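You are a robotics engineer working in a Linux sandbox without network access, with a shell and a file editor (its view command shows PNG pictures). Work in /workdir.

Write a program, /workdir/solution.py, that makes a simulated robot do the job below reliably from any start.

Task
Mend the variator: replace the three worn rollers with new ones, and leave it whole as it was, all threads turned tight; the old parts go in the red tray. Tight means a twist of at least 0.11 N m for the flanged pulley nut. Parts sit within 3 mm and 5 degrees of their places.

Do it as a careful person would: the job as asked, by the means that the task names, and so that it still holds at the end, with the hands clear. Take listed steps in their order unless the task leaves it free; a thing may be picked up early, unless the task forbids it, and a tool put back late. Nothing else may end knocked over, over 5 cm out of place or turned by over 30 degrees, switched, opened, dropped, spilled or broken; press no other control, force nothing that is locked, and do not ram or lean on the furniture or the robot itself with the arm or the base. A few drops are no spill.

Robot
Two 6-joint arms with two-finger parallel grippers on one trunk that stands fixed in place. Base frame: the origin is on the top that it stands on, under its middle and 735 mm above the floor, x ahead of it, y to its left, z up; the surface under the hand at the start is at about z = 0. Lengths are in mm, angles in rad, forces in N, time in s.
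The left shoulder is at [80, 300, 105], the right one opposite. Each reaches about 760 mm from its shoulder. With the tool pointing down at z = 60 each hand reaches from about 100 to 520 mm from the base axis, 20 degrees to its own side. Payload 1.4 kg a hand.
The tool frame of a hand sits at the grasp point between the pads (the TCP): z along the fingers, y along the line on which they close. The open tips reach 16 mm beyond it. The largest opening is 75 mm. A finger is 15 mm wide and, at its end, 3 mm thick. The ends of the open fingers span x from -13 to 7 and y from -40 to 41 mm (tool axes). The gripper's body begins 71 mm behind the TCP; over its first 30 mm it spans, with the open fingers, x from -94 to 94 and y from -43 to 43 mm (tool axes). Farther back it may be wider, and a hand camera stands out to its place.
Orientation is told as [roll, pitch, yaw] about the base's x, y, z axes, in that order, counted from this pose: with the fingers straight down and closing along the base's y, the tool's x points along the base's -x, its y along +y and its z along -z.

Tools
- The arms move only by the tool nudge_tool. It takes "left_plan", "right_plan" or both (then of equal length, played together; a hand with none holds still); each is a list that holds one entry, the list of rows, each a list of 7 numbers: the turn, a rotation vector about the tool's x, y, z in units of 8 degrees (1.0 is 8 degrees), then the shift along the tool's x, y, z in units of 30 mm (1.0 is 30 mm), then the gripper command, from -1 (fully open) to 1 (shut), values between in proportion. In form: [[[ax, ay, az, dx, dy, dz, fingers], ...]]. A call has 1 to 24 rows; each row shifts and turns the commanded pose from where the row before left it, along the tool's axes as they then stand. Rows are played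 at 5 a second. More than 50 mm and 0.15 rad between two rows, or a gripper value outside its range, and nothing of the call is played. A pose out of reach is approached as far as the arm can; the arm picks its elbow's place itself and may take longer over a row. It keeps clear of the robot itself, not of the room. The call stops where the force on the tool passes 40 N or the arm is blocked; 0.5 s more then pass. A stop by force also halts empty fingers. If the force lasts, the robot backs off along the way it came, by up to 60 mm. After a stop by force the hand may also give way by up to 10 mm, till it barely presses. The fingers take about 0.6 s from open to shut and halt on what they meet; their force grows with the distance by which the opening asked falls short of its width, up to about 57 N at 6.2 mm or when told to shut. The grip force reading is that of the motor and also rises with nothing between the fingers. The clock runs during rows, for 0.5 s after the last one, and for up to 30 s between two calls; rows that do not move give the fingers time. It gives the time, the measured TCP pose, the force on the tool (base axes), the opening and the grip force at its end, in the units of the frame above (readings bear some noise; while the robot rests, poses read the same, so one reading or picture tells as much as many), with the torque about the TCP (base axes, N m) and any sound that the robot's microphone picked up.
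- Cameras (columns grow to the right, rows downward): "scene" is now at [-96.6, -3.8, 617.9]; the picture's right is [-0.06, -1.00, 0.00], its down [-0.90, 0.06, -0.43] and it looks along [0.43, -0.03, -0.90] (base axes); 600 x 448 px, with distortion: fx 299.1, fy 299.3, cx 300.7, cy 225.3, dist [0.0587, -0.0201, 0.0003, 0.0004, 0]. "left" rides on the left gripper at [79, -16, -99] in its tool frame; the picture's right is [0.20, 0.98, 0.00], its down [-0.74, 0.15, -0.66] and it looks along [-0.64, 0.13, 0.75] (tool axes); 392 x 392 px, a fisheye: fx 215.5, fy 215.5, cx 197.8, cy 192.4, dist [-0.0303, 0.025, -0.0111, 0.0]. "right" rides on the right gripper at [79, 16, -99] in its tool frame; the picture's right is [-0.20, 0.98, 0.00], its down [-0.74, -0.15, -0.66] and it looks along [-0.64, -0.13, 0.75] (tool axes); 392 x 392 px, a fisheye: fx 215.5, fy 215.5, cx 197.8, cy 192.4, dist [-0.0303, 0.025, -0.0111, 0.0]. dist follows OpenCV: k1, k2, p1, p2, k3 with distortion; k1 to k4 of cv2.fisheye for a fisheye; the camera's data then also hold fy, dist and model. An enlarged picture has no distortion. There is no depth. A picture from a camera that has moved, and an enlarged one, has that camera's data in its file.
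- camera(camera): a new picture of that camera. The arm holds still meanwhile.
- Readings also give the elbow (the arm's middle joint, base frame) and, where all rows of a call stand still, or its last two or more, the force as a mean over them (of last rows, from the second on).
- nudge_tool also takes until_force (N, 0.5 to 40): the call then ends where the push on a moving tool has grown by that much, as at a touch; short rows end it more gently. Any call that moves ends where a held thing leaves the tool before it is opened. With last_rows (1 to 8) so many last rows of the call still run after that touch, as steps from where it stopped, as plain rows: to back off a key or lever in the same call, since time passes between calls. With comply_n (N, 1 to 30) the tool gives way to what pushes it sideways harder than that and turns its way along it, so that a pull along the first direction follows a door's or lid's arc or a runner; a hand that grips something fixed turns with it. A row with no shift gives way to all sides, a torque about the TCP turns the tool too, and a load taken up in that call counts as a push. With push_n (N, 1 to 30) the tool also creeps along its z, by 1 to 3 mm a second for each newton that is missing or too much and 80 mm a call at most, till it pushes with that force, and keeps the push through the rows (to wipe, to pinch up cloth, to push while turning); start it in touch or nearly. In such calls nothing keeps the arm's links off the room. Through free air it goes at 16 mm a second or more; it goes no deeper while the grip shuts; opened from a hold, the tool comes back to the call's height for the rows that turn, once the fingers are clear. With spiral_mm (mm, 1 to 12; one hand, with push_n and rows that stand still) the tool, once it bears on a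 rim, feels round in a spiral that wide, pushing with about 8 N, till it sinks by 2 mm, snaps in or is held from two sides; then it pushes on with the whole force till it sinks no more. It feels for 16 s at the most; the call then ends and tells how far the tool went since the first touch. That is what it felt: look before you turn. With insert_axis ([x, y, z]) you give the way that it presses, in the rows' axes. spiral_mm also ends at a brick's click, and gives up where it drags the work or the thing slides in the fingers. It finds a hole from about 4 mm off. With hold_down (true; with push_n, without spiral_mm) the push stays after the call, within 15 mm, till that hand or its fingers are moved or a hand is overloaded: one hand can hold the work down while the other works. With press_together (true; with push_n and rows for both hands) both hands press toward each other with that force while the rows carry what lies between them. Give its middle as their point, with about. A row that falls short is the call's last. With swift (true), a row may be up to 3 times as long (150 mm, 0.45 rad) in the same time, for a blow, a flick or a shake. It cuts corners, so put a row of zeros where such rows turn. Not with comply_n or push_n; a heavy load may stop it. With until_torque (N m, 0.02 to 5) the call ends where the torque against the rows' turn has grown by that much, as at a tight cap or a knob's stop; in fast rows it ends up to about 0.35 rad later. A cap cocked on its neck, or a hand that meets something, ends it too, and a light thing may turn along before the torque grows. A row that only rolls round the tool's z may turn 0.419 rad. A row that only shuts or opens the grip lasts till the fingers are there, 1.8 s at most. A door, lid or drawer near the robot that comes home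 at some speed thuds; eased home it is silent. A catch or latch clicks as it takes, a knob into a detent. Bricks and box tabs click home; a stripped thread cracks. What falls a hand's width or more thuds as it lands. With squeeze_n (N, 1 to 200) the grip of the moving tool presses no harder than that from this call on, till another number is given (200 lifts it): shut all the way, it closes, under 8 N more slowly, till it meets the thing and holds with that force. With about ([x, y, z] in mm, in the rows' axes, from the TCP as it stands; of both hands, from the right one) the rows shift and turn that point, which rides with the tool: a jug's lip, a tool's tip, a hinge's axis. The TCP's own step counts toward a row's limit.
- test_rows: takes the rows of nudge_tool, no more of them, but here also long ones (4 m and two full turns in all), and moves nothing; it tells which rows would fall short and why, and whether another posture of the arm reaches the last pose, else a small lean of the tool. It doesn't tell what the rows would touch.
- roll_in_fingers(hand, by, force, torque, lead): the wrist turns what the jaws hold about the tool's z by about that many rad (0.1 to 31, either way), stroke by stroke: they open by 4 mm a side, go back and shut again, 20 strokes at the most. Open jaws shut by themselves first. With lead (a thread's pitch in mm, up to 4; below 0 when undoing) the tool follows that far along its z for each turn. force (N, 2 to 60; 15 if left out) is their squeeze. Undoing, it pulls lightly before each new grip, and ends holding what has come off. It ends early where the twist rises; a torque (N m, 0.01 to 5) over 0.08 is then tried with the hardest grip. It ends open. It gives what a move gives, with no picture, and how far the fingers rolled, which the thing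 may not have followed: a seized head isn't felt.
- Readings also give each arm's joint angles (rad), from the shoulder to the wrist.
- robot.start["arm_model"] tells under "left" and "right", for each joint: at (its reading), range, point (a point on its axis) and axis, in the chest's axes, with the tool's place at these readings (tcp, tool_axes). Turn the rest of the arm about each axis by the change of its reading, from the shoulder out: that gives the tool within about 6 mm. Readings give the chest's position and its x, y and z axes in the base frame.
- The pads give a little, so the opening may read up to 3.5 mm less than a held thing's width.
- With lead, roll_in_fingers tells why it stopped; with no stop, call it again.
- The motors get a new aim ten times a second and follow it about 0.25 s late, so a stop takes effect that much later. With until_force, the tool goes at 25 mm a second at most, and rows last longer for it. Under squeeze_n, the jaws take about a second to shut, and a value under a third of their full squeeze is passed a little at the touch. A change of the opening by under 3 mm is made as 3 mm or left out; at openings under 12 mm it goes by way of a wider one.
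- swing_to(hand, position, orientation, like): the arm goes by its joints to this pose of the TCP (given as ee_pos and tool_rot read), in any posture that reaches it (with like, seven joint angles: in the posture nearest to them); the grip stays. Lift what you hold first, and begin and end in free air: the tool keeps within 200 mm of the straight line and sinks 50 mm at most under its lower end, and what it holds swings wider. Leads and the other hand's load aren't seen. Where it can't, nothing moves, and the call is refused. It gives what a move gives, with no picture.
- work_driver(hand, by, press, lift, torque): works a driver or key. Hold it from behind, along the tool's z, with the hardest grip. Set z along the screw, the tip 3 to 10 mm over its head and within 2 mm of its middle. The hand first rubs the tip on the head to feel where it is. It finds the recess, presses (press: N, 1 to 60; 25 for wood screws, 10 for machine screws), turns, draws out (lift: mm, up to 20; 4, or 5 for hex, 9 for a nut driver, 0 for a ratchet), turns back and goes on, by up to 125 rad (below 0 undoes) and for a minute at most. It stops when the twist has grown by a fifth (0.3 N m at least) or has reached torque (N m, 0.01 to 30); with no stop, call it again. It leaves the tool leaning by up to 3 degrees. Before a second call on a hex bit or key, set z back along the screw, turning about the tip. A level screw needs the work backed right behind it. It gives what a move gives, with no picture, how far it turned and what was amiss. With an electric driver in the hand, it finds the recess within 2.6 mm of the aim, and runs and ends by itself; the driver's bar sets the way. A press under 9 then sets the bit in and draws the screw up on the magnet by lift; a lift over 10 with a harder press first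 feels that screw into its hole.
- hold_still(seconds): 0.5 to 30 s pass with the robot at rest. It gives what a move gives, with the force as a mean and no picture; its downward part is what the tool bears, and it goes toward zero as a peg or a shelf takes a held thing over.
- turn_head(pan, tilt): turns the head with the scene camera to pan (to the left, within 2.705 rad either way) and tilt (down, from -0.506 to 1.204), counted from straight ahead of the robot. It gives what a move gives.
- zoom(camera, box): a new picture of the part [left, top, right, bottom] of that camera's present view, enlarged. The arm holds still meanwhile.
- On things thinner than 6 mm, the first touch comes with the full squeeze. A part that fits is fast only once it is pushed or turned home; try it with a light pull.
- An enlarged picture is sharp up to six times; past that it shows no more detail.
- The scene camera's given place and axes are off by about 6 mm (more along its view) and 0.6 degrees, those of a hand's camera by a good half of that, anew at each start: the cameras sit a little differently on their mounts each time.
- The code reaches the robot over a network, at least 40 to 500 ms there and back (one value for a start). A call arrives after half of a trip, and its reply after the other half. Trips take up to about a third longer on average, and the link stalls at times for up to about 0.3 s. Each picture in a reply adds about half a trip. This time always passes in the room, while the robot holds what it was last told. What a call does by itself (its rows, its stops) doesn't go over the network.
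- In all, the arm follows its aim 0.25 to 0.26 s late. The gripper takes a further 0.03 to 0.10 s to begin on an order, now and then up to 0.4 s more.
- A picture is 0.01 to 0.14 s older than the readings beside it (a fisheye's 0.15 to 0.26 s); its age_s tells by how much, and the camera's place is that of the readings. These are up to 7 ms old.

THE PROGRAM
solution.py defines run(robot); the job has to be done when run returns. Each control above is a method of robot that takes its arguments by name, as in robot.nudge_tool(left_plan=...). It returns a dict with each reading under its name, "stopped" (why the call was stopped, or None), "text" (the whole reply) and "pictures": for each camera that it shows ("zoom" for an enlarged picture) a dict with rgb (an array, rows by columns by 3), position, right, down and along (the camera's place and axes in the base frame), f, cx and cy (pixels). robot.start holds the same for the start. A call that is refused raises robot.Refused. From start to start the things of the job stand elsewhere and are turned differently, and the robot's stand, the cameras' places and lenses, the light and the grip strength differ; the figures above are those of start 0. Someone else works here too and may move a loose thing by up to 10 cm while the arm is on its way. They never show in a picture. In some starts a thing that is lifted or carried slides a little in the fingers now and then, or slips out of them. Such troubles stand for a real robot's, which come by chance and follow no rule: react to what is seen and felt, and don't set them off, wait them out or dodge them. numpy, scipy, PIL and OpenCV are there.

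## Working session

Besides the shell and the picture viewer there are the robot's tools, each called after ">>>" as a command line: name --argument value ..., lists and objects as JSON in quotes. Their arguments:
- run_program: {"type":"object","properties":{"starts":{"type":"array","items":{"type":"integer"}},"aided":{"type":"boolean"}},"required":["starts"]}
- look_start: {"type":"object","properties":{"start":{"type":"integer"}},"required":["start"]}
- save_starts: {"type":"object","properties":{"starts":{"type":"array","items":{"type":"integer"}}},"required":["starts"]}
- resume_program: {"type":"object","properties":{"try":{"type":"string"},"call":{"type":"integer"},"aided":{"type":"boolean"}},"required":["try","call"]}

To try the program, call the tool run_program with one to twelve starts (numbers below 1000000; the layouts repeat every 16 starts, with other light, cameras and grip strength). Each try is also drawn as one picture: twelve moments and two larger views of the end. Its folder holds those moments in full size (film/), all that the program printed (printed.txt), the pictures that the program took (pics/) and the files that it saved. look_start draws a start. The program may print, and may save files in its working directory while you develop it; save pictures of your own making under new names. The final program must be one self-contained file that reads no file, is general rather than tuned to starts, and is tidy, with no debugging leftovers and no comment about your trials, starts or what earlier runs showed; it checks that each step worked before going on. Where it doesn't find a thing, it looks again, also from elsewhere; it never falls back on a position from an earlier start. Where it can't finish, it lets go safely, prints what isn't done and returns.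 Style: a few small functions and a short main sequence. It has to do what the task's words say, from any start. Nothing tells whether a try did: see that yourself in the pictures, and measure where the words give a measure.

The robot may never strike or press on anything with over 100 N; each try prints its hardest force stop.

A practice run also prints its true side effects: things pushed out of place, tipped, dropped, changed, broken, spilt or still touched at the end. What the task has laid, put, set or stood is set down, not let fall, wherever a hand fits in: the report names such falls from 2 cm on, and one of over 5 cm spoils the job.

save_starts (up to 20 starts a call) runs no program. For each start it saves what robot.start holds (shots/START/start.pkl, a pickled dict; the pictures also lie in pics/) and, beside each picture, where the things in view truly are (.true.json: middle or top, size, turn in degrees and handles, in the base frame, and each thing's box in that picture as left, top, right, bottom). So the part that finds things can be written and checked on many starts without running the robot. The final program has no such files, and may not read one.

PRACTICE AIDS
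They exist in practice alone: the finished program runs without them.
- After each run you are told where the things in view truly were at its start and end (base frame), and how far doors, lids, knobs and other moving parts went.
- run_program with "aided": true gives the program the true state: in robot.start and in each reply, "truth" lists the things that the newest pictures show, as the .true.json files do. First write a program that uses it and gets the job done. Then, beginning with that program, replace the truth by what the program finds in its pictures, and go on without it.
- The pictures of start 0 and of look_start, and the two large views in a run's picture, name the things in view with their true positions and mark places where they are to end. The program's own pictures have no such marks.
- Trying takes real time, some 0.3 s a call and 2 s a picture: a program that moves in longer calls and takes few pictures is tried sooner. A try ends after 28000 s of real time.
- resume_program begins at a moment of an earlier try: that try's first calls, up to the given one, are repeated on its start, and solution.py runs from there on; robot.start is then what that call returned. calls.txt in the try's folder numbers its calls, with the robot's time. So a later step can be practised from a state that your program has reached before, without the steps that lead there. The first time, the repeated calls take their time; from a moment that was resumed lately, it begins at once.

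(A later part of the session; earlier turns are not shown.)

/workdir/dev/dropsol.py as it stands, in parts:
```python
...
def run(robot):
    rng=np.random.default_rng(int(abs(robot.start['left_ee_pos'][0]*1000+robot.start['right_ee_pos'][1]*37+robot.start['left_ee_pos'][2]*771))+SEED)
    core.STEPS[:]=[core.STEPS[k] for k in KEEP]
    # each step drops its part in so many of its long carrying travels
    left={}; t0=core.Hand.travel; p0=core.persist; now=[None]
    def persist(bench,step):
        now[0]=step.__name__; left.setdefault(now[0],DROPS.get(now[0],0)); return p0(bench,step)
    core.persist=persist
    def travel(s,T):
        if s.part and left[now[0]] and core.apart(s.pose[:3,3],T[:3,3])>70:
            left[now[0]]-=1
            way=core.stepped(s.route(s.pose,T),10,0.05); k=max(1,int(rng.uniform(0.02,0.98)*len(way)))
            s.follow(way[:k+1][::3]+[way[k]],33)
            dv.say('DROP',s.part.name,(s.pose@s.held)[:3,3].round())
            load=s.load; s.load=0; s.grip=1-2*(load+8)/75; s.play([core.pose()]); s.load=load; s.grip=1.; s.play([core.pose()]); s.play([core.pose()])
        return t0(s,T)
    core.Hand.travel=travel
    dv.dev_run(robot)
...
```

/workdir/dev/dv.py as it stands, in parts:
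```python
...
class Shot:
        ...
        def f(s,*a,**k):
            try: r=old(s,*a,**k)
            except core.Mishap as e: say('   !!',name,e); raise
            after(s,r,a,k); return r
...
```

>>> run_program --starts '[30,31,32,33,34,35,36,40]' --aided true

```text
start 30: the program ran to its end; ended at 725 s after 328 calls; force stops 0; side effects: none; picture: runs/027_start30/film.png
truly, at the start (base frame, mm): finned sheave middle [225.0, -70.0, 33.0], turned -90.0 degrees; sliding sheave middle [225.0, -70.0, 67.0], turned -90.0 degrees; green roller middle [84.0, 17.0, 10.0], turned 18.0 degrees; green roller middle [362.0, -60.0, 10.0], turned 73.0 degrees; green roller middle [112.0, 100.0, 10.0], turned -42.0 degrees; dark ramp plate middle [224.0, -70.0, 89.0], turned -90.0 degrees; flanged pulley nut middle [225.0, -70.0, 108.0], turned -90.0 degrees; red tray top [272.0, -224.0, 4.0], turned -88.0 degrees; tall head nut middle [320.0, 310.0, 32.0], turned -90.0 degrees; red plug boot middle [312.0, 260.0, 40.0], turned 0.0 degrees; tall head nut middle [320.0, 360.0, 32.0], turned -90.0 degrees; new spark plug middle [310.0, 210.0, 39.0], turned -90.0 degrees; tall head nut middle [275.0, 310.0, 32.0], turned -90.0 degrees; tall head nut middle [275.0, 360.0, 32.0], turned -90.0 degrees; wooden peg board middle [250.0, 285.0, 15.0], turned -90.0 degrees; red tray middle [272.0, -224.0, 14.0], turned -88.0 degrees
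truly, at the end (base frame, mm): finned sheave middle [225.0, -70.0, 33.0], turned -90.0 degrees; sliding sheave middle [225.0, -70.0, 67.0], turned -92.0 degrees; green roller middle [84.0, 17.0, 10.0], turned 18.0 degrees; green roller middle [362.0, -60.0, 10.0], turned 73.0 degrees; green roller middle [112.0, 100.0, 10.0], turned -42.0 degrees; dark ramp plate middle [224.0, -70.0, 89.0], turned -93.0 degrees; flanged pulley nut middle [225.0, -70.0, 108.0], turned 54.0 degrees; red tray top [272.0, -224.0, 4.0], turned -88.0 degrees; tall head nut middle [320.0, 310.0, 32.0], turned -90.0 degrees; red plug boot middle [312.0, 260.0, 40.0], turned 0.0 degrees; tall head nut middle [320.0, 360.0, 32.0], turned -90.0 degrees; tall head nut middle [275.0, 310.0, 32.0], turned -90.0 degrees; new spark plug middle [310.0, 210.0, 39.0], turned -90.0 degrees; tall head nut middle [275.0, 360.0, 32.0], turned -90.0 degrees; wooden peg board middle [250.0, 285.0, 15.0], turned -90.0 degrees; red tray middle [272.0, -224.0, 14.0], turned -88.0 degrees
The variator is mended.

start 31: the program ran to its end; ended at 730 s after 333 calls; force stops 0; side effects: none; picture: runs/027_start31/film.png
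truly, at the start (base frame, mm): finned sheave middle [275.0, 30.0, 33.0], turned -90.0 degrees; sliding sheave middle [275.0, 30.0, 67.0], turned -90.0 degrees; green roller middle [414.0, 60.0, 10.0], turned 117.0 degrees; green roller middle [156.0, 48.0, 10.0], turned 31.0 degrees; green roller middle [65.0, 124.0, 10.0], turned 110.0 degrees; dark ramp plate middle [274.0, 30.0, 89.0], turned -90.0 degrees; flanged pulley nut middle [275.0, 30.0, 108.0], turned -90.0 degrees; red tray top [266.0, -150.0, 4.0], turned -118.0 degrees; new spark plug middle [360.0, 310.0, 39.0], turned -90.0 degrees; red plug boot middle [362.0, 360.0, 40.0], turned 0.0 degrees; thick head washer middle [285.0, 310.0, 27.0], turned -90.0 degrees; tall head nut middle [370.0, 410.0, 32.0], turned -90.0 degrees; thick head washer middle [285.0, 360.0, 27.0], turned -90.0 degrees; tall head nut middle [325.0, 410.0, 32.0], turned -90.0 degrees; wooden peg board middle [300.0, 385.0, 15.0], turned -90.0 degrees; thick head washer middle [285.0, 410.0, 27.0], turned -90.0 degrees
truly, at the end (base frame, mm): finned sheave middle [275.0, 30.0, 33.0], turned -90.0 degrees; sliding sheave middle [275.0, 30.0, 67.0], turned -90.0 degrees; green roller middle [414.0, 60.0, 10.0], turned 117.0 degrees; green roller middle [156.0, 48.0, 10.0], turned 31.0 degrees; green roller middle [65.0, 124.0, 10.0], turned 110.0 degrees; dark ramp plate middle [274.0, 30.0, 89.0], turned -90.0 degrees; flanged pulley nut middle [275.0, 30.0, 108.0], turned 65.0 degrees; red tray top [266.0, -150.0, 4.0], turned -118.0 degrees; new spark plug middle [360.0, 310.0, 39.0], turned -90.0 degrees; red plug boot middle [362.0, 360.0, 40.0], turned 0.0 degrees; thick head washer middle [285.0, 310.0, 27.0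], turned -90.0 degrees; tall head nut middle [370.0, 410.0, 32.0], turned -90.0 degrees; thick head washer middle [285.0, 360.0, 27.0], turned -90.0 degrees; tall head nut middle [325.0, 410.0, 32.0], turned -90.0 degrees; wooden peg board middle [300.0, 385.0, 15.0], turned -90.0 degrees; thick head washer middle [285.0, 410.0, 27.0], turned -90.0 degrees
The variator is mended.

start 32: the program ran to its end; ended at 823 s after 322 calls; force stops 0; side effects: none; picture: runs/027_start32/film.png
truly, at the start (base frame, mm): finned sheave middle [225.0, 30.0, 33.0], turned -90.0 degrees; sliding sheave middle [225.0, 30.0, 67.0], turned -90.0 degrees; green roller middle [348.0, 93.0, 10.0], turned -156.0 degrees; green roller middle [339.0, 137.0, 8.0], turned 68.0 degrees; green roller middle [65.0, 63.0, 10.0], turned 146.0 degrees; dark ramp plate middle [224.0, 30.0, 89.0], turned -90.0 degrees; flanged pulley nut middle [225.0, 30.0, 108.0], turned -90.0 degrees; red tray top [290.0, -164.0, 4.0], turned -83.0 degrees; new spark plug middle [310.0, 310.0, 39.0], turned -90.0 degrees; red plug boot middle [312.0, 360.0, 40.0], turned 0.0 degrees; tall head nut middle [320.0, 410.0, 32.0], turned -90.0 degrees; thick head washer middle [235.0, 310.0, 27.0], turned -90.0 degrees; tall head nut middle [275.0, 410.0, 32.0], turned -90.0 degrees; thick head washer middle [235.0, 360.0, 27.0], turned -90.0 degrees; tall head nut middle [320.0, 460.0, 32.0], turned -90.0 degrees; wooden peg board middle [250.0, 385.0, 15.0], turned -90.0 degrees
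truly, at the end (base frame, mm): finned sheave middle [225.0, 30.0, 33.0], turned -90.0 degrees; sliding sheave middle [225.0, 30.0, 67.0], turned -90.0 degrees; green roller middle [348.0, 93.0, 10.0], turned -156.0 degrees; green roller middle [339.0, 137.0, 8.0], turned 68.0 degrees; green roller middle [65.0, 63.0, 10.0], turned 146.0 degrees; dark ramp plate middle [224.0, 30.0, 89.0], turned -90.0 degrees; flanged pulley nut middle [225.0, 30.0, 108.0], turned 60.0 degrees; red tray top [290.0, -164.0, 4.0], turned -83.0 degrees; new spark plug middle [310.0, 310.0, 39.0], turned -90.0 degrees; red plug boot middle [312.0, 360.0, 40.0], turned 0.0 degrees; tall head nut middle [320.0, 410.0, 32.0], turned -90.0 degrees; thick head washer middle [235.0, 310.0, 27.0], turned -90.0 degrees; tall head nut middle [275.0, 410.0, 32.0], turned -90.0 degrees; thick head washer middle [235.0, 360.0, 27.0], turned -90.0 degrees; tall head nut middle [320.0, 460.0, 32.0], turned -90.0 degrees; red tray middle [290.0, -164.0, 14.0], turned -83.0 degrees
The variator is mended.

start 33: the program ran to its end; ended at 815 s after 342 calls; force stops 0; side effects: none; picture: runs/027_start33/film.png
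truly, at the start (base frame, mm): finned sheave middle [225.0, 30.0, 33.0], turned -90.0 degrees; sliding sheave middle [225.0, 30.0, 67.0], turned -90.0 degrees; green roller middle [152.0, 169.0, 20.0], turned 26.0 degrees; green roller middle [325.0, 66.0, 10.0], turned -89.0 degrees; green roller middle [107.0, 93.0, 10.0], turned 4.0 degrees; dark ramp plate middle [224.0, 30.0, 89.0], turned -90.0 degrees; flanged pulley nut middle [225.0, 30.0, 108.0], turned -90.0 degrees; red tray top [260.0, -143.0, 4.0], turned -87.0 degrees; new spark plug middle [310.0, 310.0, 39.0], turned -90.0 degrees; red plug boot middle [312.0, 360.0, 40.0], turned 0.0 degrees; tall head nut middle [320.0, 410.0, 32.0], turned -90.0 degrees; thick head washer middle [235.0, 310.0, 27.0], turned -90.0 degrees; tall head nut middle [275.0, 410.0, 32.0], turned -90.0 degrees; thick head washer middle [235.0, 360.0, 27.0], turned -90.0 degrees; tall head nut middle [320.0, 460.0, 32.0], turned -90.0 degrees; wooden peg board middle [250.0, 385.0, 15.0], turned -90.0 degrees
truly, at the end (base frame, mm): finned sheave middle [225.0, 30.0, 33.0], turned -90.0 degrees; sliding sheave middle [225.0, 30.0, 67.0], turned -90.0 degrees; green roller middle [152.0, 169.0, 20.0], turned 26.0 degrees; green roller middle [325.0, 66.0, 10.0], turned -89.0 degrees; green roller middle [107.0, 93.0, 10.0], turned 4.0 degrees; dark ramp plate middle [225.0, 30.0, 89.0], turned -90.0 degrees; flanged pulley nut middle [225.0, 30.0, 108.0], turned 58.0 degrees; red tray top [260.0, -143.0, 4.0], turned -87.0 degrees; new spark plug middle [310.0, 310.0, 39.0], turned -90.0 degrees; red plug boot middle [312.0, 360.0, 40.0], turned 0.0 degrees; tall head nut middle [320.0, 410.0, 32.0], turned -90.0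 degrees; thick head washer middle [235.0, 310.0, 27.0], turned -90.0 degrees; tall head nut middle [275.0, 410.0, 32.0], turned -90.0 degrees; thick head washer middle [235.0, 360.0, 27.0], turned -90.0 degrees; tall head nut middle [320.0, 460.0, 32.0], turned -90.0 degrees; wooden peg board middle [250.0, 385.0, 15.0], turned -90.0 degrees
The variator is mended.

start 34: the program ran to its end; ended at 794 s after 329 calls; force stops 0; side effects: none; picture: runs/027_start34/film.png
truly, at the start (base frame, mm): finned sheave middle [275.0, -20.0, 33.0], turned -90.0 degrees; sliding sheave middle [275.0, -20.0, 67.0], turned -90.0 degrees; green roller middle [358.0, 122.0, 20.0], turned -140.0 degrees; green roller middle [121.0, 27.0, 10.0], turned -85.0 degrees; green roller middle [422.0, 55.0, 10.0], turned -131.0 degrees; dark ramp plate middle [274.0, -20.0, 89.0], turned -90.0 degrees; flanged pulley nut middle [275.0, -20.0, 108.0], turned -90.0 degrees; red tray top [245.0, -203.0, 4.0], turned -118.0 degrees; red plug boot middle [362.0, 310.0, 40.0], turned 0.0 degrees; new spark plug middle [360.0, 260.0, 39.0], turned -90.0 degrees; tall head nut middle [370.0, 360.0, 32.0], turned -90.0 degrees; tall head nut middle [325.0, 360.0, 32.0], turned -90.0 degrees; thick head washer middle [285.0, 310.0, 27.0], turned -90.0 degrees; tall head nut middle [370.0, 410.0, 32.0], turned -90.0 degrees; thick head washer middle [285.0, 260.0, 27.0], turned -90.0 degrees; wooden peg board middle [300.0, 335.0, 15.0], turned -90.0 degrees
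truly, at the end (base frame, mm): finned sheave middle [275.0, -20.0, 33.0], turned -90.0 degrees; sliding sheave middle [275.0, -20.0, 67.0], turned -90.0 degrees; green roller middle [358.0, 122.0, 20.0], turned -140.0 degrees; green roller middle [121.0, 27.0, 10.0], turned -85.0 degrees; green roller middle [422.0, 55.0, 10.0], turned -131.0 degrees; dark ramp plate middle [275.0, -20.0, 89.0], turned -90.0 degrees; flanged pulley nut middle [275.0, -20.0, 108.0], turned 52.0 degrees; red tray top [245.0, -203.0, 4.0], turned -118.0 degrees; red plug boot middle [362.0, 310.0, 40.0], turned 0.0 degrees; new spark plug middle [360.0, 260.0, 39.0], turned -90.0 degrees; tall head nut middle [370.0, 360.0, 32.0], turned -90.0 degrees; tall head nut middle [325.0, 360.0, 32.0], turned -90.0 degrees; thick head washer middle [285.0, 310.0, 27.0], turned -90.0 degrees; tall head nut middle [370.0, 410.0, 32.0], turned -90.0 degrees; thick head washer middle [285.0, 260.0, 27.0], turned -90.0 degrees; wooden peg board middle [300.0, 335.0, 15.0], turned -90.0 degrees
The variator is mended.

start 35: the program ran to its end; ended at 749 s after 360 calls; force stops 0; side effects: none; picture: runs/027_start35/film.png
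truly, at the start (base frame, mm): finned sheave middle [275.0, 30.0, 33.0], turned -90.0 degrees; sliding sheave middle [275.0, 30.0, 67.0], turned -90.0 degrees; green roller middle [151.0, 35.0, 10.0], turned -35.0 degrees; green roller middle [123.0, 227.0, 20.0], turned 109.0 degrees; green roller middle [387.0, 203.0, 10.0], turned 163.0 degrees; dark ramp plate middle [274.0, 30.0, 89.0], turned -90.0 degrees; flanged pulley nut middle [275.0, 30.0, 108.0], turned -90.0 degrees; red tray top [267.0, -160.0, 4.0], turned -121.0 degrees; new spark plug middle [360.0, 310.0, 39.0], turned -90.0 degrees; red plug boot middle [362.0, 360.0, 40.0], turned 0.0 degrees; thick head washer middle [285.0, 310.0, 27.0], turned -90.0 degrees; tall head nut middle [370.0, 410.0, 32.0], turned -90.0 degrees; thick head washer middle [285.0, 360.0, 27.0], turned -90.0 degrees; tall head nut middle [325.0, 410.0, 32.0], turned -90.0 degrees; wooden peg board middle [300.0, 385.0, 15.0], turned -90.0 degrees; thick head washer middle [285.0, 410.0, 27.0], turned -90.0 degrees
truly, at the end (base frame, mm): finned sheave middle [275.0, 30.0, 33.0], turned -89.0 degrees; sliding sheave middle [275.0, 30.0, 67.0], turned -89.0 degrees; green roller middle [151.0, 35.0, 10.0], turned -35.0 degrees; green roller middle [123.0, 227.0, 20.0], turned 109.0 degrees; green roller middle [387.0, 203.0, 10.0], turned 163.0 degrees; dark ramp plate middle [275.0, 30.0, 89.0], turned -88.0 degrees; flanged pulley nut middle [275.0, 30.0, 108.0], turned 68.0 degrees; red tray top [267.0, -160.0, 4.0], turned -121.0 degrees; new spark plug middle [360.0, 310.0, 39.0], turned -90.0 degrees; red plug boot middle [362.0, 360.0, 40.0], turned 0.0 degrees; thick head washer middle [285.0, 310.0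, 27.0], turned -90.0 degrees; tall head nut middle [370.0, 410.0, 32.0], turned -90.0 degrees; thick head washer middle [285.0, 360.0, 27.0], turned -90.0 degrees; tall head nut middle [325.0, 410.0, 32.0], turned -90.0 degrees; wooden peg board middle [300.0, 385.0, 15.0], turned -90.0 degrees; thick head washer middle [285.0, 410.0, 27.0], turned -90.0 degrees
A try failed: the ramp plate slipped out of the left hand.
The variator is mended.

start 36: the program ran to its end; ended at 767 s after 318 calls; force stops 0; side effects: none; picture: runs/027_start36/film.png
truly, at the start (base frame, mm): finned sheave middle [275.0, -20.0, 33.0], turned -90.0 degrees; sliding sheave middle [275.0, -20.0, 67.0], turned -90.0 degrees; green roller middle [379.0, -39.0, 10.0], turned -71.0 degrees; green roller middle [167.0, 210.0, 10.0], turned -16.0 degrees; green roller middle [130.0, 35.0, 10.0], turned -37.0 degrees; dark ramp plate middle [274.0, -20.0, 89.0], turned -90.0 degrees; flanged pulley nut middle [275.0, -20.0, 108.0], turned -90.0 degrees; red tray top [324.0, -192.0, 4.0], turned -110.0 degrees; red plug boot middle [362.0, 310.0, 40.0], turned 0.0 degrees; new spark plug middle [360.0, 260.0, 39.0], turned -90.0 degrees; tall head nut middle [370.0, 360.0, 32.0], turned -90.0 degrees; tall head nut middle [325.0, 360.0, 32.0], turned -90.0 degrees; thick head washer middle [285.0, 310.0, 27.0], turned -90.0 degrees; tall head nut middle [370.0, 410.0, 32.0], turned -90.0 degrees; thick head washer middle [285.0, 260.0, 27.0], turned -90.0 degrees; wooden peg board middle [300.0, 335.0, 15.0], turned -90.0 degrees
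truly, at the end (base frame, mm): finned sheave middle [275.0, -20.0, 33.0], turned -91.0 degrees; sliding sheave middle [275.0, -20.0, 67.0], turned -92.0 degrees; green roller middle [379.0, -39.0, 10.0], turned -71.0 degrees; green roller middle [167.0, 210.0, 10.0], turned -16.0 degrees; green roller middle [130.0, 35.0, 10.0], turned -37.0 degrees; dark ramp plate middle [274.0, -20.0, 89.0], turned -92.0 degrees; flanged pulley nut middle [275.0, -20.0, 108.0], turned -60.0 degrees; red tray top [324.0, -192.0, 4.0], turned -110.0 degrees; red plug boot middle [362.0, 310.0, 40.0], turned 0.0 degrees; new spark plug middle [360.0, 260.0, 39.0], turned -90.0 degrees; tall head nut middle [370.0, 360.0, 32.0], turned -90.0 degrees; tall head nut middle [325.0, 360.0, 32.0], turned -90.0 degrees; thick head washer middle [285.0, 310.0, 27.0], turned -90.0 degrees; tall head nut middle [370.0, 410.0, 32.0], turned -90.0 degrees; thick head washer middle [285.0, 260.0, 27.0], turned -90.0 degrees; wooden peg board middle [300.0, 335.0, 15.0], turned -90.0 degrees
The variator is mended.

start 40: the program ran to its end; ended at 663 s after 317 calls; force stops 0; side effects: none; picture: runs/027_start40/film.png
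truly, at the start (base frame, mm): finned sheave middle [275.0, -120.0, 33.0], turned -90.0 degrees; sliding sheave middle [275.0, -120.0, 67.0], turned -90.0 degrees; green roller middle [141.0, -72.0, 10.0], turned 62.0 degrees; green roller middle [114.0, 107.0, 10.0], turned 85.0 degrees; green roller middle [380.0, 7.0, 10.0], turned -154.0 degrees; dark ramp plate middle [274.0, -120.0, 89.0], turned -90.0 degrees; flanged pulley nut middle [275.0, -120.0, 108.0], turned -90.0 degrees; red tray top [302.0, -310.0, 4.0], turned -116.0 degrees; tall head nut middle [370.0, 310.0, 32.0], turned -90.0 degrees; tall head nut middle [370.0, 260.0, 32.0], turned -90.0 degrees; tall head nut middle [325.0, 310.0, 32.0], turned -90.0 degrees; tall head nut middle [325.0, 260.0, 32.0], turned -90.0 degrees; red plug boot middle [362.0, 210.0, 40.0], turned 0.0 degrees; thick head washer middle [285.0, 310.0, 27.0], turned -90.0 degrees; thick head washer middle [285.0, 260.0, 27.0], turned -90.0 degrees; red tray middle [302.0, -310.0, 14.0], turned -116.0 degrees
truly, at the end (base frame, mm): finned sheave middle [275.0, -120.0, 33.0], turned -90.0 degrees; sliding sheave middle [275.0, -120.0, 67.0], turned -90.0 degrees; green roller middle [141.0, -72.0, 10.0], turned 62.0 degrees; green roller middle [114.0, 107.0, 10.0], turned 85.0 degrees; green roller middle [380.0, 7.0, 10.0], turned -154.0 degrees; dark ramp plate middle [275.0, -120.0, 89.0], turned -90.0 degrees; flanged pulley nut middle [275.0, -120.0, 108.0], turned -144.0 degrees; worn roller middle [275.0, -150.0, 70.0], turned -90.0 degrees; red tray top [302.0, -310.0, 4.0], turned -116.0 degrees; tall head nut middle [370.0, 310.0, 32.0], turned -90.0 degrees; tall head nut middle [370.0, 260.0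, 32.0], turned -90.0 degrees; tall head nut middle [325.0, 310.0, 32.0], turned -90.0 degrees; tall head nut middle [325.0, 260.0, 32.0], turned -90.0 degrees; red plug boot middle [362.0, 210.0, 40.0], turned 0.0 degrees; thick head washer middle [285.0, 310.0, 27.0], turned -90.0 degrees; thick head washer middle [285.0, 260.0, 27.0], turned -90.0 degrees
The variator is mended.
```

```bash
cd /workdir && python3 - <<'E'
s=open('dev/dropsol.py').read()
s=s.replace("now[0]=step.__name__;","now[0]=names[[f for f,_ in core.STEPS].index(step)];")
s=s.replace("    left={};","    names=[f.__name__ for f,_ in core.STEPS]\n    left={};")
open('dev/dropsol.py','w').write(s)
E
cp dev/dropsol.py solution.py; grep -v "^      #\|    go \|sight #" runs/027_start35/dbg.txt | grep -B7 -A22 '^!!!' | cut -c1-150 | head -40
```

```text
> pick ramp plate #166
    allows True l [122. -62.  17.] [  0.   0. -88.] open 41.6
    spot ramp plate #170 met 0.76 at [120.3 -61.8   2. ] z [0.01 0.02 1.  ] yaw -13.0 shift [-1.6  0.3 -0.2  0.5 -0.3 -0. ]
    spot ramp plate #172 met 0.75 at [120.  -61.7   2.6] z [0.01 0.01 1.  ] yaw -12.6 shift [-0.4  0.1  0.6  0.6 -0.3  0.4]
    spot ramp plate #176 met 0.66 at [120.8 -62.3  30.1] z [0. 0. 1.] yaw -12.7 shift [-0.2  0.1  0.1  0.2  0.5 -0.1]
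    held [ 0.18 -0.17 29.44] z [-0.01  0.01 -1.  ]
> put_over_shaft #176
!!! put_on_plate Mishap('the ramp plate slipped out of the left hand') 
> free_hands #177
> put_on_plate #180
> read_channels #180
  = {'new': [0, 2, 4], 'worn': [1, 3, 5], 'none': []} posts -59.2 wood [-0.45 -0.03  4.62]
> fetch ramp plate #181
> seek ramp plate #181
    spots ramp plate #182 [[110, -70, 12]]
> inspect ramp plate #182
> look_down #189
    spots ramp plate #192 [[126, -94, 12]]
    identify ramp plate #192 at [126. -94.  12.] -> [132.3 -71.7   4.6] z [0.02 0.   1.  ]
  inspect = [132.29 -71.69   4.56] z [0.02 0.   1.  ] yaw -29.8
  seek = [132.29 -71.69   4.56] z [0.02 0.   1.  ] yaw -29.8
> pick ramp plate #192
    allows True l [133. -72.  19.] [   0.    0. -105.] open 41.6
    spot ramp plate #197 met 0.74 at [133.9 -75.1   2.2] z [0.01 0.02 1.  ] yaw -30.0 shift [ 1.6 -3.4 -2.3 -0.9 -0.7 -0.1]
    spot ramp plate #199 met 0.77 at [134.1 -74.9   2.2] z [0.01 0.01 1.  ] yaw -29.9 shift [ 0.2  0.2 -0.   0.2 -0.   0.1]
    spot ramp plate #203 met 0.65 at [134.7 -74.3  27.9] z [ 0.01 -0.01  1.  ] yaw -29.6 shift [-0.1 -0.1  0.3  0.5  0.1  0.2]
    held [ 0.5  -0.03 31.24] z [ 0.  0. -1.]
> put_over_shaft #203
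    spot ramp plate #205 met 0.58 at [273.1  30.8 123.1] z [0.01 0.01 1.  ] yaw -59.0 shift [ 0.   0.  -0.1 -0.2  0.  -0. ]
    held [ 0.53 -0.05 31.29] z [ 0.01  0.   -1.  ]
```

>>> run_program --starts '[41,42,43,44,45,46,47,56]' --aided true

```text
start 41: the program ran to its end; ended at 864 s after 349 calls; force stops 0; side effects: none; picture: runs/028_start41/film.png
truly, at the start (base frame, mm): finned sheave middle [225.0, 30.0, 33.0], turned -90.0 degrees; sliding sheave middle [225.0, 30.0, 67.0], turned -90.0 degrees; green roller middle [320.0, 115.0, 10.0], turned 18.0 degrees; green roller middle [253.0, 269.0, 8.0], turned 23.0 degrees; green roller middle [75.0, 16.0, 10.0], turned -168.0 degrees; dark ramp plate middle [224.0, 30.0, 89.0], turned -90.0 degrees; flanged pulley nut middle [225.0, 30.0, 108.0], turned -90.0 degrees; red tray top [281.0, -165.0, 4.0], turned -117.0 degrees; new spark plug middle [310.0, 310.0, 39.0], turned -90.0 degrees; red plug boot middle [312.0, 360.0, 40.0], turned 0.0 degrees; tall head nut middle [320.0, 410.0, 32.0], turned -90.0 degrees; thick head washer middle [235.0, 310.0, 27.0], turned -90.0 degrees; tall head nut middle [275.0, 410.0, 32.0], turned -90.0 degrees; thick head washer middle [235.0, 360.0, 27.0], turned -90.0 degrees; tall head nut middle [320.0, 460.0, 32.0], turned -90.0 degrees; wooden peg board middle [250.0, 385.0, 15.0], turned -90.0 degrees
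truly, at the end (base frame, mm): finned sheave middle [225.0, 30.0, 33.0], turned -90.0 degrees; steel boss middle [225.0, 30.0, 65.0], turned -90.0 degrees; sliding sheave middle [225.0, 30.0, 67.0], turned -90.0 degrees; green roller middle [320.0, 115.0, 10.0], turned 18.0 degrees; green roller middle [251.0, 15.0, 70.0], turned -30.0 degrees; green roller middle [253.0, 269.0, 8.0], turned 23.0 degrees; green roller middle [225.0, 59.0, 70.0], turned 90.0 degrees; green roller middle [75.0, 16.0, 10.0], turned -168.0 degrees; green roller middle [199.0, 15.0, 70.0], turned -150.0 degrees; dark ramp plate middle [192.0, 83.0, 57.0], turned -103.0 degrees; flanged pulley nut middle [313.0, 199.0, 7.0], turned 26.0 degrees; worn roller middle [225.0, 0.0, 70.0], turned -90.0 degrees; worn roller middle [251.0, 45.0, 70.0], turned 30.0 degrees; worn roller middle [200.0, 45.0, 70.0], turned 150.0 degrees; red tray top [281.0, -165.0, 4.0], turned -117.0 degrees; new spark plug middle [310.0, 310.0, 39.0], turned -90.0 degrees
A try failed: the nut slipped out of the left hand.
A try failed: the ramp plate slipped out of the left hand.
A try failed: the ramp plate was not found.
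A try failed: the ramp plate was not found.
A try failed: the ramp plate was not found.
A try failed: the ramp plate was not found.
A try failed: the ramp plate was not found.
A try failed: the ramp plate was not found.
Stopped: too many tries failed. Not done: take the ramp plate off, put the ramp plate on, screw the nut tight.

start 42: the program ran to its end; ended at 1321 s after 594 calls; force stops 0; side effects: roller on the floor; picture: runs/028_start42/film.png
truly, at the start (base frame, mm): finned sheave middle [275.0, 30.0, 33.0], turned -90.0 degrees; sliding sheave middle [275.0, 30.0, 67.0], turned -90.0 degrees; green roller middle [158.0, 59.0, 10.0], turned 0.0 degrees; green roller middle [145.0, -33.0, 10.0], turned -20.0 degrees; green roller middle [151.0, 107.0, 10.0], turned 2.0 degrees; dark ramp plate middle [274.0, 30.0, 89.0], turned -90.0 degrees; flanged pulley nut middle [275.0, 30.0, 108.0], turned -90.0 degrees; red tray top [245.0, -122.0, 4.0], turned -97.0 degrees; new spark plug middle [360.0, 310.0, 39.0], turned -90.0 degrees; red plug boot middle [362.0, 360.0, 40.0], turned 0.0 degrees; thick head washer middle [285.0, 310.0, 27.0], turned -90.0 degrees; tall head nut middle [370.0, 410.0, 32.0], turned -90.0 degrees; thick head washer middle [285.0, 360.0, 27.0], turned -90.0 degrees; tall head nut middle [325.0, 410.0, 32.0], turned -90.0 degrees; wooden peg board middle [300.0, 385.0, 15.0], turned -90.0 degrees; thick head washer middle [285.0, 410.0, 27.0], turned -90.0 degrees
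truly, at the end (base frame, mm): finned sheave middle [275.0, 30.0, 33.0], turned -90.0 degrees; sliding sheave middle [274.0, 30.0, 67.0], turned -92.0 degrees; green roller middle [145.0, -33.0, 10.0], turned -20.0 degrees; green roller middle [157.0, 75.0, 10.0], turned -154.0 degrees; dark ramp plate middle [275.0, 30.0, 89.0], turned 28.0 degrees; flanged pulley nut middle [255.0, 51.0, 93.0], turned 158.0 degrees; red tray top [245.0, -122.0, 4.0], turned -97.0 degrees; new spark plug middle [360.0, 310.0, 39.0], turned -90.0 degrees; red plug boot middle [362.0, 360.0, 40.0], turned 0.0 degrees; thick head washer middle [285.0, 310.0, 27.0], turned -90.0 degrees; tall head nut middle [370.0, 410.0, 32.0], turned -90.0 degrees; thick head washer middle [285.0, 360.0, 27.0], turned -90.0 degrees; tall head nut middle [325.0, 410.0, 32.0], turned -90.0 degrees; wooden peg board middle [300.0, 385.0, 15.0], turned -90.0 degrees; thick head washer middle [285.0, 410.0, 27.0], turned -90.0 degrees; black fin damper middle [235.0, 310.0, 16.0], turned -90.0 degrees
A try failed: the nut slipped out of the left hand.
A try failed: the ramp plate slipped out of the left hand.
A try failed: the ramp plate was not found.
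A try failed: the ramp plate was not found.
A try failed: the ramp plate slipped out of the left hand.
A try failed: the ramp plate slipped out of the left hand.
A try failed: the left camera does not show the ramp plate where it should be.
A try failed: the nut slipped out of the left hand.
A try failed: the nut was not found.
A try failed: the nut was not found.
A try failed: the nut was not found.
A try failed: the nut was not found.
A try failed: the nut was not found.
A try failed: the nut was not found.
Stopped: too many tries failed. Not done: screw the nut tight.

start 43: the program ran to its end; ended at 555 s after 249 calls; force stops 0; side effects: none; picture: runs/028_start43/film.png
truly, at the start (base frame, mm): finned sheave middle [275.0, -20.0, 33.0], turned -90.0 degrees; sliding sheave middle [275.0, -20.0, 67.0], turned -90.0 degrees; green roller middle [146.0, -40.0, 10.0], turned 50.0 degrees; green roller middle [368.0, 55.0, 10.0], turned -156.0 degrees; green roller middle [93.0, 138.0, 10.0], turned -99.0 degrees; dark ramp plate middle [274.0, -20.0, 89.0], turned -90.0 degrees; flanged pulley nut middle [275.0, -20.0, 108.0], turned -90.0 degrees; red tray top [210.0, -217.0, 4.0], turned -108.0 degrees; red plug boot middle [362.0, 310.0, 40.0], turned 0.0 degrees; new spark plug middle [360.0, 260.0, 39.0], turned -90.0 degrees; tall head nut middle [370.0, 360.0, 32.0], turned -90.0 degrees; tall head nut middle [325.0, 360.0, 32.0], turned -90.0 degrees; thick head washer middle [285.0, 310.0, 27.0], turned -90.0 degrees; tall head nut middle [370.0, 410.0, 32.0], turned -90.0 degrees; thick head washer middle [285.0, 260.0, 27.0], turned -90.0 degrees; wooden peg board middle [300.0, 335.0, 15.0], turned -90.0 degrees
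truly, at the end (base frame, mm): 
A try failed: the nut slipped out of the right hand.
A try failed: the ramp plate slipped out of the right hand.
A try failed: the right camera does not show the ramp plate where it should be.
A try failed: the right camera does not show the ramp plate where it should be.
A try failed: the right fingers shut to 0.0 mm, not 27.6.
A try failed: the right fingers shut to 0.0 mm, not 27.6.
A try failed: the ramp plate was not found.
A try failed: the right camera does not show the ramp plate where it should be.
Stopped: too many tries failed. Not done: take the ramp plate off, put the ramp plate on, screw the nut tight.

start 44: the program ran to its end; ended at 586 s after 261 calls; force stops 0; side effects: none; picture: runs/028_start44/film.png
truly, at the start (base frame, mm): finned sheave middle [225.0, 30.0, 33.0], turned -90.0 degrees; sliding sheave middle [225.0, 30.0, 67.0], turned -90.0 degrees; green roller middle [160.0, 253.0, 8.0], turned -138.0 degrees; green roller middle [292.0, 194.0, 20.0], turned 86.0 degrees; green roller middle [72.0, 132.0, 10.0], turned -138.0 degrees; dark ramp plate middle [224.0, 30.0, 89.0], turned -90.0 degrees; flanged pulley nut middle [225.0, 30.0, 108.0], turned -90.0 degrees; red tray top [282.0, -141.0, 4.0], turned -91.0 degrees; new spark plug middle [310.0, 310.0, 39.0], turned -90.0 degrees; red plug boot middle [312.0, 360.0, 40.0], turned 0.0 degrees; tall head nut middle [320.0, 410.0, 32.0], turned -90.0 degrees; thick head washer middle [235.0, 310.0, 27.0], turned -90.0 degrees; tall head nut middle [275.0, 410.0, 32.0], turned -90.0 degrees; thick head washer middle [235.0, 360.0, 27.0], turned -90.0 degrees; tall head nut middle [320.0, 460.0, 32.0], turned -90.0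 degrees; wooden peg board middle [250.0, 385.0, 15.0], turned -90.0 degrees
truly, at the end (base frame, mm): finned sheave middle [225.0, 30.0, 33.0], turned -90.0 degrees; steel boss middle [225.0, 30.0, 65.0], turned -90.0 degrees; sliding sheave middle [225.0, 30.0, 67.0], turned -90.0 degrees; green roller middle [160.0, 253.0, 8.0], turned -138.0 degrees; green roller middle [250.0, 15.0, 70.0], turned -30.0 degrees; green roller middle [292.0, 194.0, 20.0], turned 86.0 degrees; green roller middle [225.0, 59.0, 70.0], turned 90.0 degrees; green roller middle [72.0, 132.0, 10.0], turned -138.0 degrees; green roller middle [200.0, 15.0, 70.0], turned -149.0 degrees; dark ramp plate middle [73.0, -139.0, 12.0], turned -7.0 degrees; flanged pulley nut middle [307.0, 111.0, 12.0], turned 38.0 degrees; worn roller middle [225.0, 0.0, 70.0], turned -90.0 degrees; worn roller middle [250.0, 45.0, 70.0], turned 30.0 degrees; worn roller middle [199.0, 45.0, 70.0], turned 150.0 degrees; red tray top [282.0, -141.0, 4.0], turned -91.0 degrees; new spark plug middle [310.0, 310.0, 39.0], turned -90.0 degrees
A try failed: the nut slipped out of the left hand.
A try failed: the ramp plate slipped out of the left hand.
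A try failed: the left camera does not show the ramp plate where it should be.
A try failed: the left fingers shut to 0.0 mm, not 27.6.
A try failed: the left fingers shut to 0.0 mm, not 27.6.
A try failed: the left camera does not show the ramp plate where it should be.
A try failed: the left fingers shut to 0.0 mm, not 27.6.
A try failed: the right fingers shut to 0.3 mm, not 27.6.
Stopped: too many tries failed. Not done: take the ramp plate off, put the ramp plate on, screw the nut tight.

start 45: the program ran to its end; ended at 1100 s after 490 calls; force stops 0; side effects: none; picture: runs/028_start45/film.png
truly, at the start (base frame, mm): finned sheave middle [275.0, 30.0, 33.0], turned -90.0 degrees; sliding sheave middle [275.0, 30.0, 67.0], turned -90.0 degrees; green roller middle [281.0, 158.0, 20.0], turned 106.0 degrees; green roller middle [405.0, 227.0, 10.0], turned -110.0 degrees; green roller middle [380.0, -47.0, 10.0], turned -133.0 degrees; dark ramp plate middle [274.0, 30.0, 89.0], turned -90.0 degrees; flanged pulley nut middle [275.0, 30.0, 108.0], turned -90.0 degrees; red tray top [297.0, -148.0, 4.0], turned -87.0 degrees; new spark plug middle [360.0, 310.0, 39.0], turned -90.0 degrees; red plug boot middle [362.0, 360.0, 40.0], turned 0.0 degrees; thick head washer middle [285.0, 310.0, 27.0], turned -90.0 degrees; tall head nut middle [370.0, 410.0, 32.0], turned -90.0 degrees; thick head washer middle [285.0, 360.0, 27.0], turned -90.0 degrees; tall head nut middle [325.0, 410.0, 32.0], turned -90.0 degrees; wooden peg board middle [300.0, 385.0, 15.0], turned -90.0 degrees; thick head washer middle [285.0, 410.0, 27.0], turned -90.0 degrees
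truly, at the end (base frame, mm): finned sheave middle [275.0, 30.0, 33.0], turned -91.0 degrees; sliding sheave middle [275.0, 30.0, 67.0], turned -89.0 degrees; green roller middle [285.0, 156.0, 20.0], turned 118.0 degrees; green roller middle [405.0, 227.0, 10.0], turned -110.0 degrees; green roller middle [380.0, -47.0, 10.0], turned -133.0 degrees; dark ramp plate middle [274.0, 30.0, 89.0], turned -88.0 degrees; flanged pulley nut middle [275.0, 30.0, 108.0], turned 91.0 degrees; red tray top [297.0, -148.0, 4.0], turned -87.0 degrees; new spark plug middle [360.0, 310.0, 39.0], turned -90.0 degrees; red plug boot middle [362.0, 360.0, 40.0], turned 0.0 degrees; tall head nut middle [370.0, 410.0, 32.0], turned -90.0 degrees; thick head washer middle [285.0, 310.0, 27.0], turned -90.0 degrees; thick head washer middle [285.0, 360.0, 27.0], turned -90.0 degrees; tall head nut middle [325.0, 410.0, 32.0], turned -90.0 degrees; wooden peg board middle [300.0, 385.0, 15.0], turned -90.0 degrees; thick head washer middle [285.0, 410.0, 27.0], turned -90.0 degrees
A try failed: the nut slipped out of the left hand.
A try failed: the ramp plate slipped out of the left hand.
A try failed: the ramp plate slipped out of the left hand.
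A try failed: the ramp plate slipped out of the left hand.
A try failed: the ramp plate slipped out of the left hand.
A try failed: the nut slipped out of the right hand.
A try failed: the left hand did not get where it should.
A try failed: the nut slipped out of the left hand.
The variator is mended.

start 46: the program ran to its end; ended at 483 s after 231 calls; force stops 0; side effects: none; picture: runs/028_start46/film.png
truly, at the start (base frame, mm): finned sheave middle [225.0, -70.0, 33.0], turned -90.0 degrees; sliding sheave middle [225.0, -70.0, 67.0], turned -90.0 degrees; green roller middle [84.0, 17.0, 10.0], turned 18.0 degrees; green roller middle [362.0, -60.0, 10.0], turned 73.0 degrees; green roller middle [112.0, 100.0, 10.0], turned -42.0 degrees; dark ramp plate middle [224.0, -70.0, 89.0], turned -90.0 degrees; flanged pulley nut middle [225.0, -70.0, 108.0], turned -90.0 degrees; red tray top [272.0, -224.0, 4.0], turned -88.0 degrees; tall head nut middle [320.0, 310.0, 32.0], turned -90.0 degrees; red plug boot middle [312.0, 260.0, 40.0], turned 0.0 degrees; tall head nut middle [320.0, 360.0, 32.0], turned -90.0 degrees; new spark plug middle [310.0, 210.0, 39.0], turned -90.0 degrees; tall head nut middle [275.0, 310.0, 32.0], turned -90.0 degrees; tall head nut middle [275.0, 360.0, 32.0], turned -90.0 degrees; wooden peg board middle [250.0, 285.0, 15.0], turned -90.0 degrees; red tray middle [272.0, -224.0, 14.0], turned -88.0 degrees
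truly, at the end (base frame, mm): finned sheave middle [225.0, -70.0, 33.0], turned -90.0 degrees; steel boss middle [225.0, -70.0, 65.0], turned -90.0 degrees; sliding sheave middle [225.0, -70.0, 67.0], turned -90.0 degrees; green roller middle [84.0, 17.0, 10.0], turned 18.0 degrees; green roller middle [250.0, -85.0, 70.0], turned -30.0 degrees; green roller middle [362.0, -60.0, 10.0], turned 73.0 degrees; green roller middle [225.0, -40.0, 70.0], turned 90.0 degrees; green roller middle [112.0, 100.0, 10.0], turned -42.0 degrees; green roller middle [200.0, -85.0, 70.0], turned -150.0 degrees; dark ramp plate middle [62.0, -97.0, 12.0], turned -166.0 degrees; flanged pulley nut middle [231.0, -155.0, 7.0], turned 0.0 degrees; worn roller middle [225.0, -99.0, 70.0], turned -90.0 degrees; worn roller middle [250.0, -55.0, 70.0], turned 30.0 degrees; worn roller middle [200.0, -55.0, 70.0], turned 150.0 degrees; red tray top [272.0, -224.0, 4.0], turned -88.0 degrees; tall head nut middle [320.0, 310.0, 32.0], turned -90.0 degrees
A try failed: the nut slipped out of the right hand.
A try failed: the ramp plate slipped out of the right hand.
A try failed: the right fingers shut to 0.0 mm, not 27.6.
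A try failed: the right camera does not show the ramp plate where it should be.
A try failed: the right fingers shut to 0.0 mm, not 27.6.
A try failed: the right fingers shut to 0.0 mm, not 27.6.
A try failed: the right camera does not show the ramp plate where it should be.
A try failed: the right fingers shut to 0.0 mm, not 27.6.
Stopped: too many tries failed. Not done: take the ramp plate off, put the ramp plate on, screw the nut tight.

start 47: the program ran to its end; ended at 1161 s after 481 calls; force stops 0; side effects: none; picture: runs/028_start47/film.png
truly, at the start (base frame, mm): finned sheave middle [275.0, 30.0, 33.0], turned -90.0 degrees; sliding sheave middle [275.0, 30.0, 67.0], turned -90.0 degrees; green roller middle [414.0, 60.0, 10.0], turned 117.0 degrees; green roller middle [156.0, 48.0, 10.0], turned 31.0 degrees; green roller middle [65.0, 124.0, 10.0], turned 110.0 degrees; dark ramp plate middle [274.0, 30.0, 89.0], turned -90.0 degrees; flanged pulley nut middle [275.0, 30.0, 108.0], turned -90.0 degrees; red tray top [266.0, -150.0, 4.0], turned -118.0 degrees; new spark plug middle [360.0, 310.0, 39.0], turned -90.0 degrees; red plug boot middle [362.0, 360.0, 40.0], turned 0.0 degrees; thick head washer middle [285.0, 310.0, 27.0], turned -90.0 degrees; tall head nut middle [370.0, 410.0, 32.0], turned -90.0 degrees; thick head washer middle [285.0, 360.0, 27.0], turned -90.0 degrees; tall head nut middle [325.0, 410.0, 32.0], turned -90.0 degrees; wooden peg board middle [300.0, 385.0, 15.0], turned -90.0 degrees; thick head washer middle [285.0, 410.0, 27.0], turned -90.0 degrees
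truly, at the end (base frame, mm): finned sheave middle [275.0, 30.0, 33.0], turned -89.0 degrees; sliding sheave middle [276.0, 30.0, 67.0], turned -91.0 degrees; green roller middle [414.0, 60.0, 10.0], turned 117.0 degrees; green roller middle [193.0, 89.0, 10.0], turned -74.0 degrees; green roller middle [65.0, 124.0, 10.0], turned 110.0 degrees; dark ramp plate middle [274.0, 30.0, 89.0], turned -91.0 degrees; flanged pulley nut middle [275.0, 30.0, 108.0], turned -163.0 degrees; red tray top [266.0, -150.0, 4.0], turned -118.0 degrees; new spark plug middle [360.0, 310.0, 39.0], turned -90.0 degrees; red plug boot middle [362.0, 360.0, 40.0], turned 0.0 degrees; tall head nut middle [370.0, 410.0, 32.0], turned -90.0 degrees; thick head washer middle [285.0, 310.0, 27.0], turned -90.0 degrees; thick head washer middle [285.0, 360.0, 27.0], turned -90.0 degrees; tall head nut middle [325.0, 410.0, 32.0], turned -90.0 degrees; wooden peg board middle [300.0, 385.0, 15.0], turned -90.0 degrees; thick head washer middle [285.0, 410.0, 27.0], turned -90.0 degrees
A try failed: the nut slipped out of the left hand.
A try failed: the ramp plate slipped out of the left hand.
A try failed: the ramp plate slipped out of the left hand.
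A try failed: the right camera does not show the ramp plate where it should be.
A try failed: the ramp plate was not found.
A try failed: the ramp plate was not found.
A try failed: the ramp plate slipped out of the left hand.
A try failed: the nut slipped out of the left hand.
The variator is mended.

start 56: the program ran to its end; ended at 736 s after 413 calls; force stops 1, the hardest at 46 N; side effects: none; picture: runs/028_start56/film.png
truly, at the start (base frame, mm): finned sheave middle [275.0, -120.0, 33.0], turned -90.0 degrees; sliding sheave middle [275.0, -120.0, 67.0], turned -90.0 degrees; green roller middle [141.0, -72.0, 10.0], turned 62.0 degrees; green roller middle [114.0, 107.0, 10.0], turned 85.0 degrees; green roller middle [380.0, 7.0, 10.0], turned -154.0 degrees; dark ramp plate middle [274.0, -120.0, 89.0], turned -90.0 degrees; flanged pulley nut middle [275.0, -120.0, 108.0], turned -90.0 degrees; red tray top [302.0, -310.0, 4.0], turned -116.0 degrees; tall head nut middle [370.0, 310.0, 32.0], turned -90.0 degrees; tall head nut middle [370.0, 260.0, 32.0], turned -90.0 degrees; tall head nut middle [325.0, 310.0, 32.0], turned -90.0 degrees; tall head nut middle [325.0, 260.0, 32.0], turned -90.0 degrees; red plug boot middle [362.0, 210.0, 40.0], turned 0.0 degrees; thick head washer middle [285.0, 310.0, 27.0], turned -90.0 degrees; thick head washer middle [285.0, 260.0, 27.0], turned -90.0 degrees; red tray middle [302.0, -310.0, 14.0], turned -116.0 degrees
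truly, at the end (base frame, mm): finned sheave middle [275.0, -120.0, 33.0], turned -90.0 degrees; sliding sheave middle [275.0, -120.0, 67.0], turned -90.0 degrees; green roller middle [147.0, -61.0, 10.0], turned 62.0 degrees; green roller middle [114.0, 107.0, 10.0], turned 85.0 degrees; green roller middle [380.0, 7.0, 10.0], turned -154.0 degrees; dark ramp plate middle [274.0, -120.0, 89.0], turned -90.0 degrees; flanged pulley nut middle [127.0, -263.0, 7.0], turned 81.0 degrees; red tray top [302.0, -310.0, 4.0], turned -116.0 degrees; tall head nut middle [370.0, 310.0, 32.0], turned -90.0 degrees; tall head nut middle [370.0, 260.0, 32.0], turned -90.0 degrees; tall head nut middle [325.0, 310.0, 32.0], turned -90.0 degrees; tall head nut middle [325.0, 260.0, 32.0], turned -90.0 degrees; red plug boot middle [362.0, 210.0, 40.0], turned 0.0 degrees; thick head washer middle [285.0, 310.0, 27.0], turned -90.0 degrees; thick head washer middle [285.0, 260.0, 27.0], turned -90.0 degrees; wooden peg board middle [300.0, 235.0, 15.0], turned -90.0 degrees
A try failed: the nut slipped out of the right hand.
A try failed: the ramp plate slipped out of the right hand.
A try failed: the ramp plate slipped out of the right hand.
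A try failed: the ramp plate slipped out of the right hand.
A try failed: the nut slipped out of the right hand.
A try failed: the right arm came too near the robot itself.
A try failed: the nut is out of reach.
A try failed: the nut is out of reach.
A try failed: the right arm was stopped (stopped in row 4 (right hand): the force on the tool passed its limit at 46 N (the readings are from after the stop); the commanded pose is now the measured one).
A try failed: the right arm came too near the robot itself.
A try failed: the right arm came too near the robot itself.
Stopped: too many tries failed. Not done: screw the nut tight.
```

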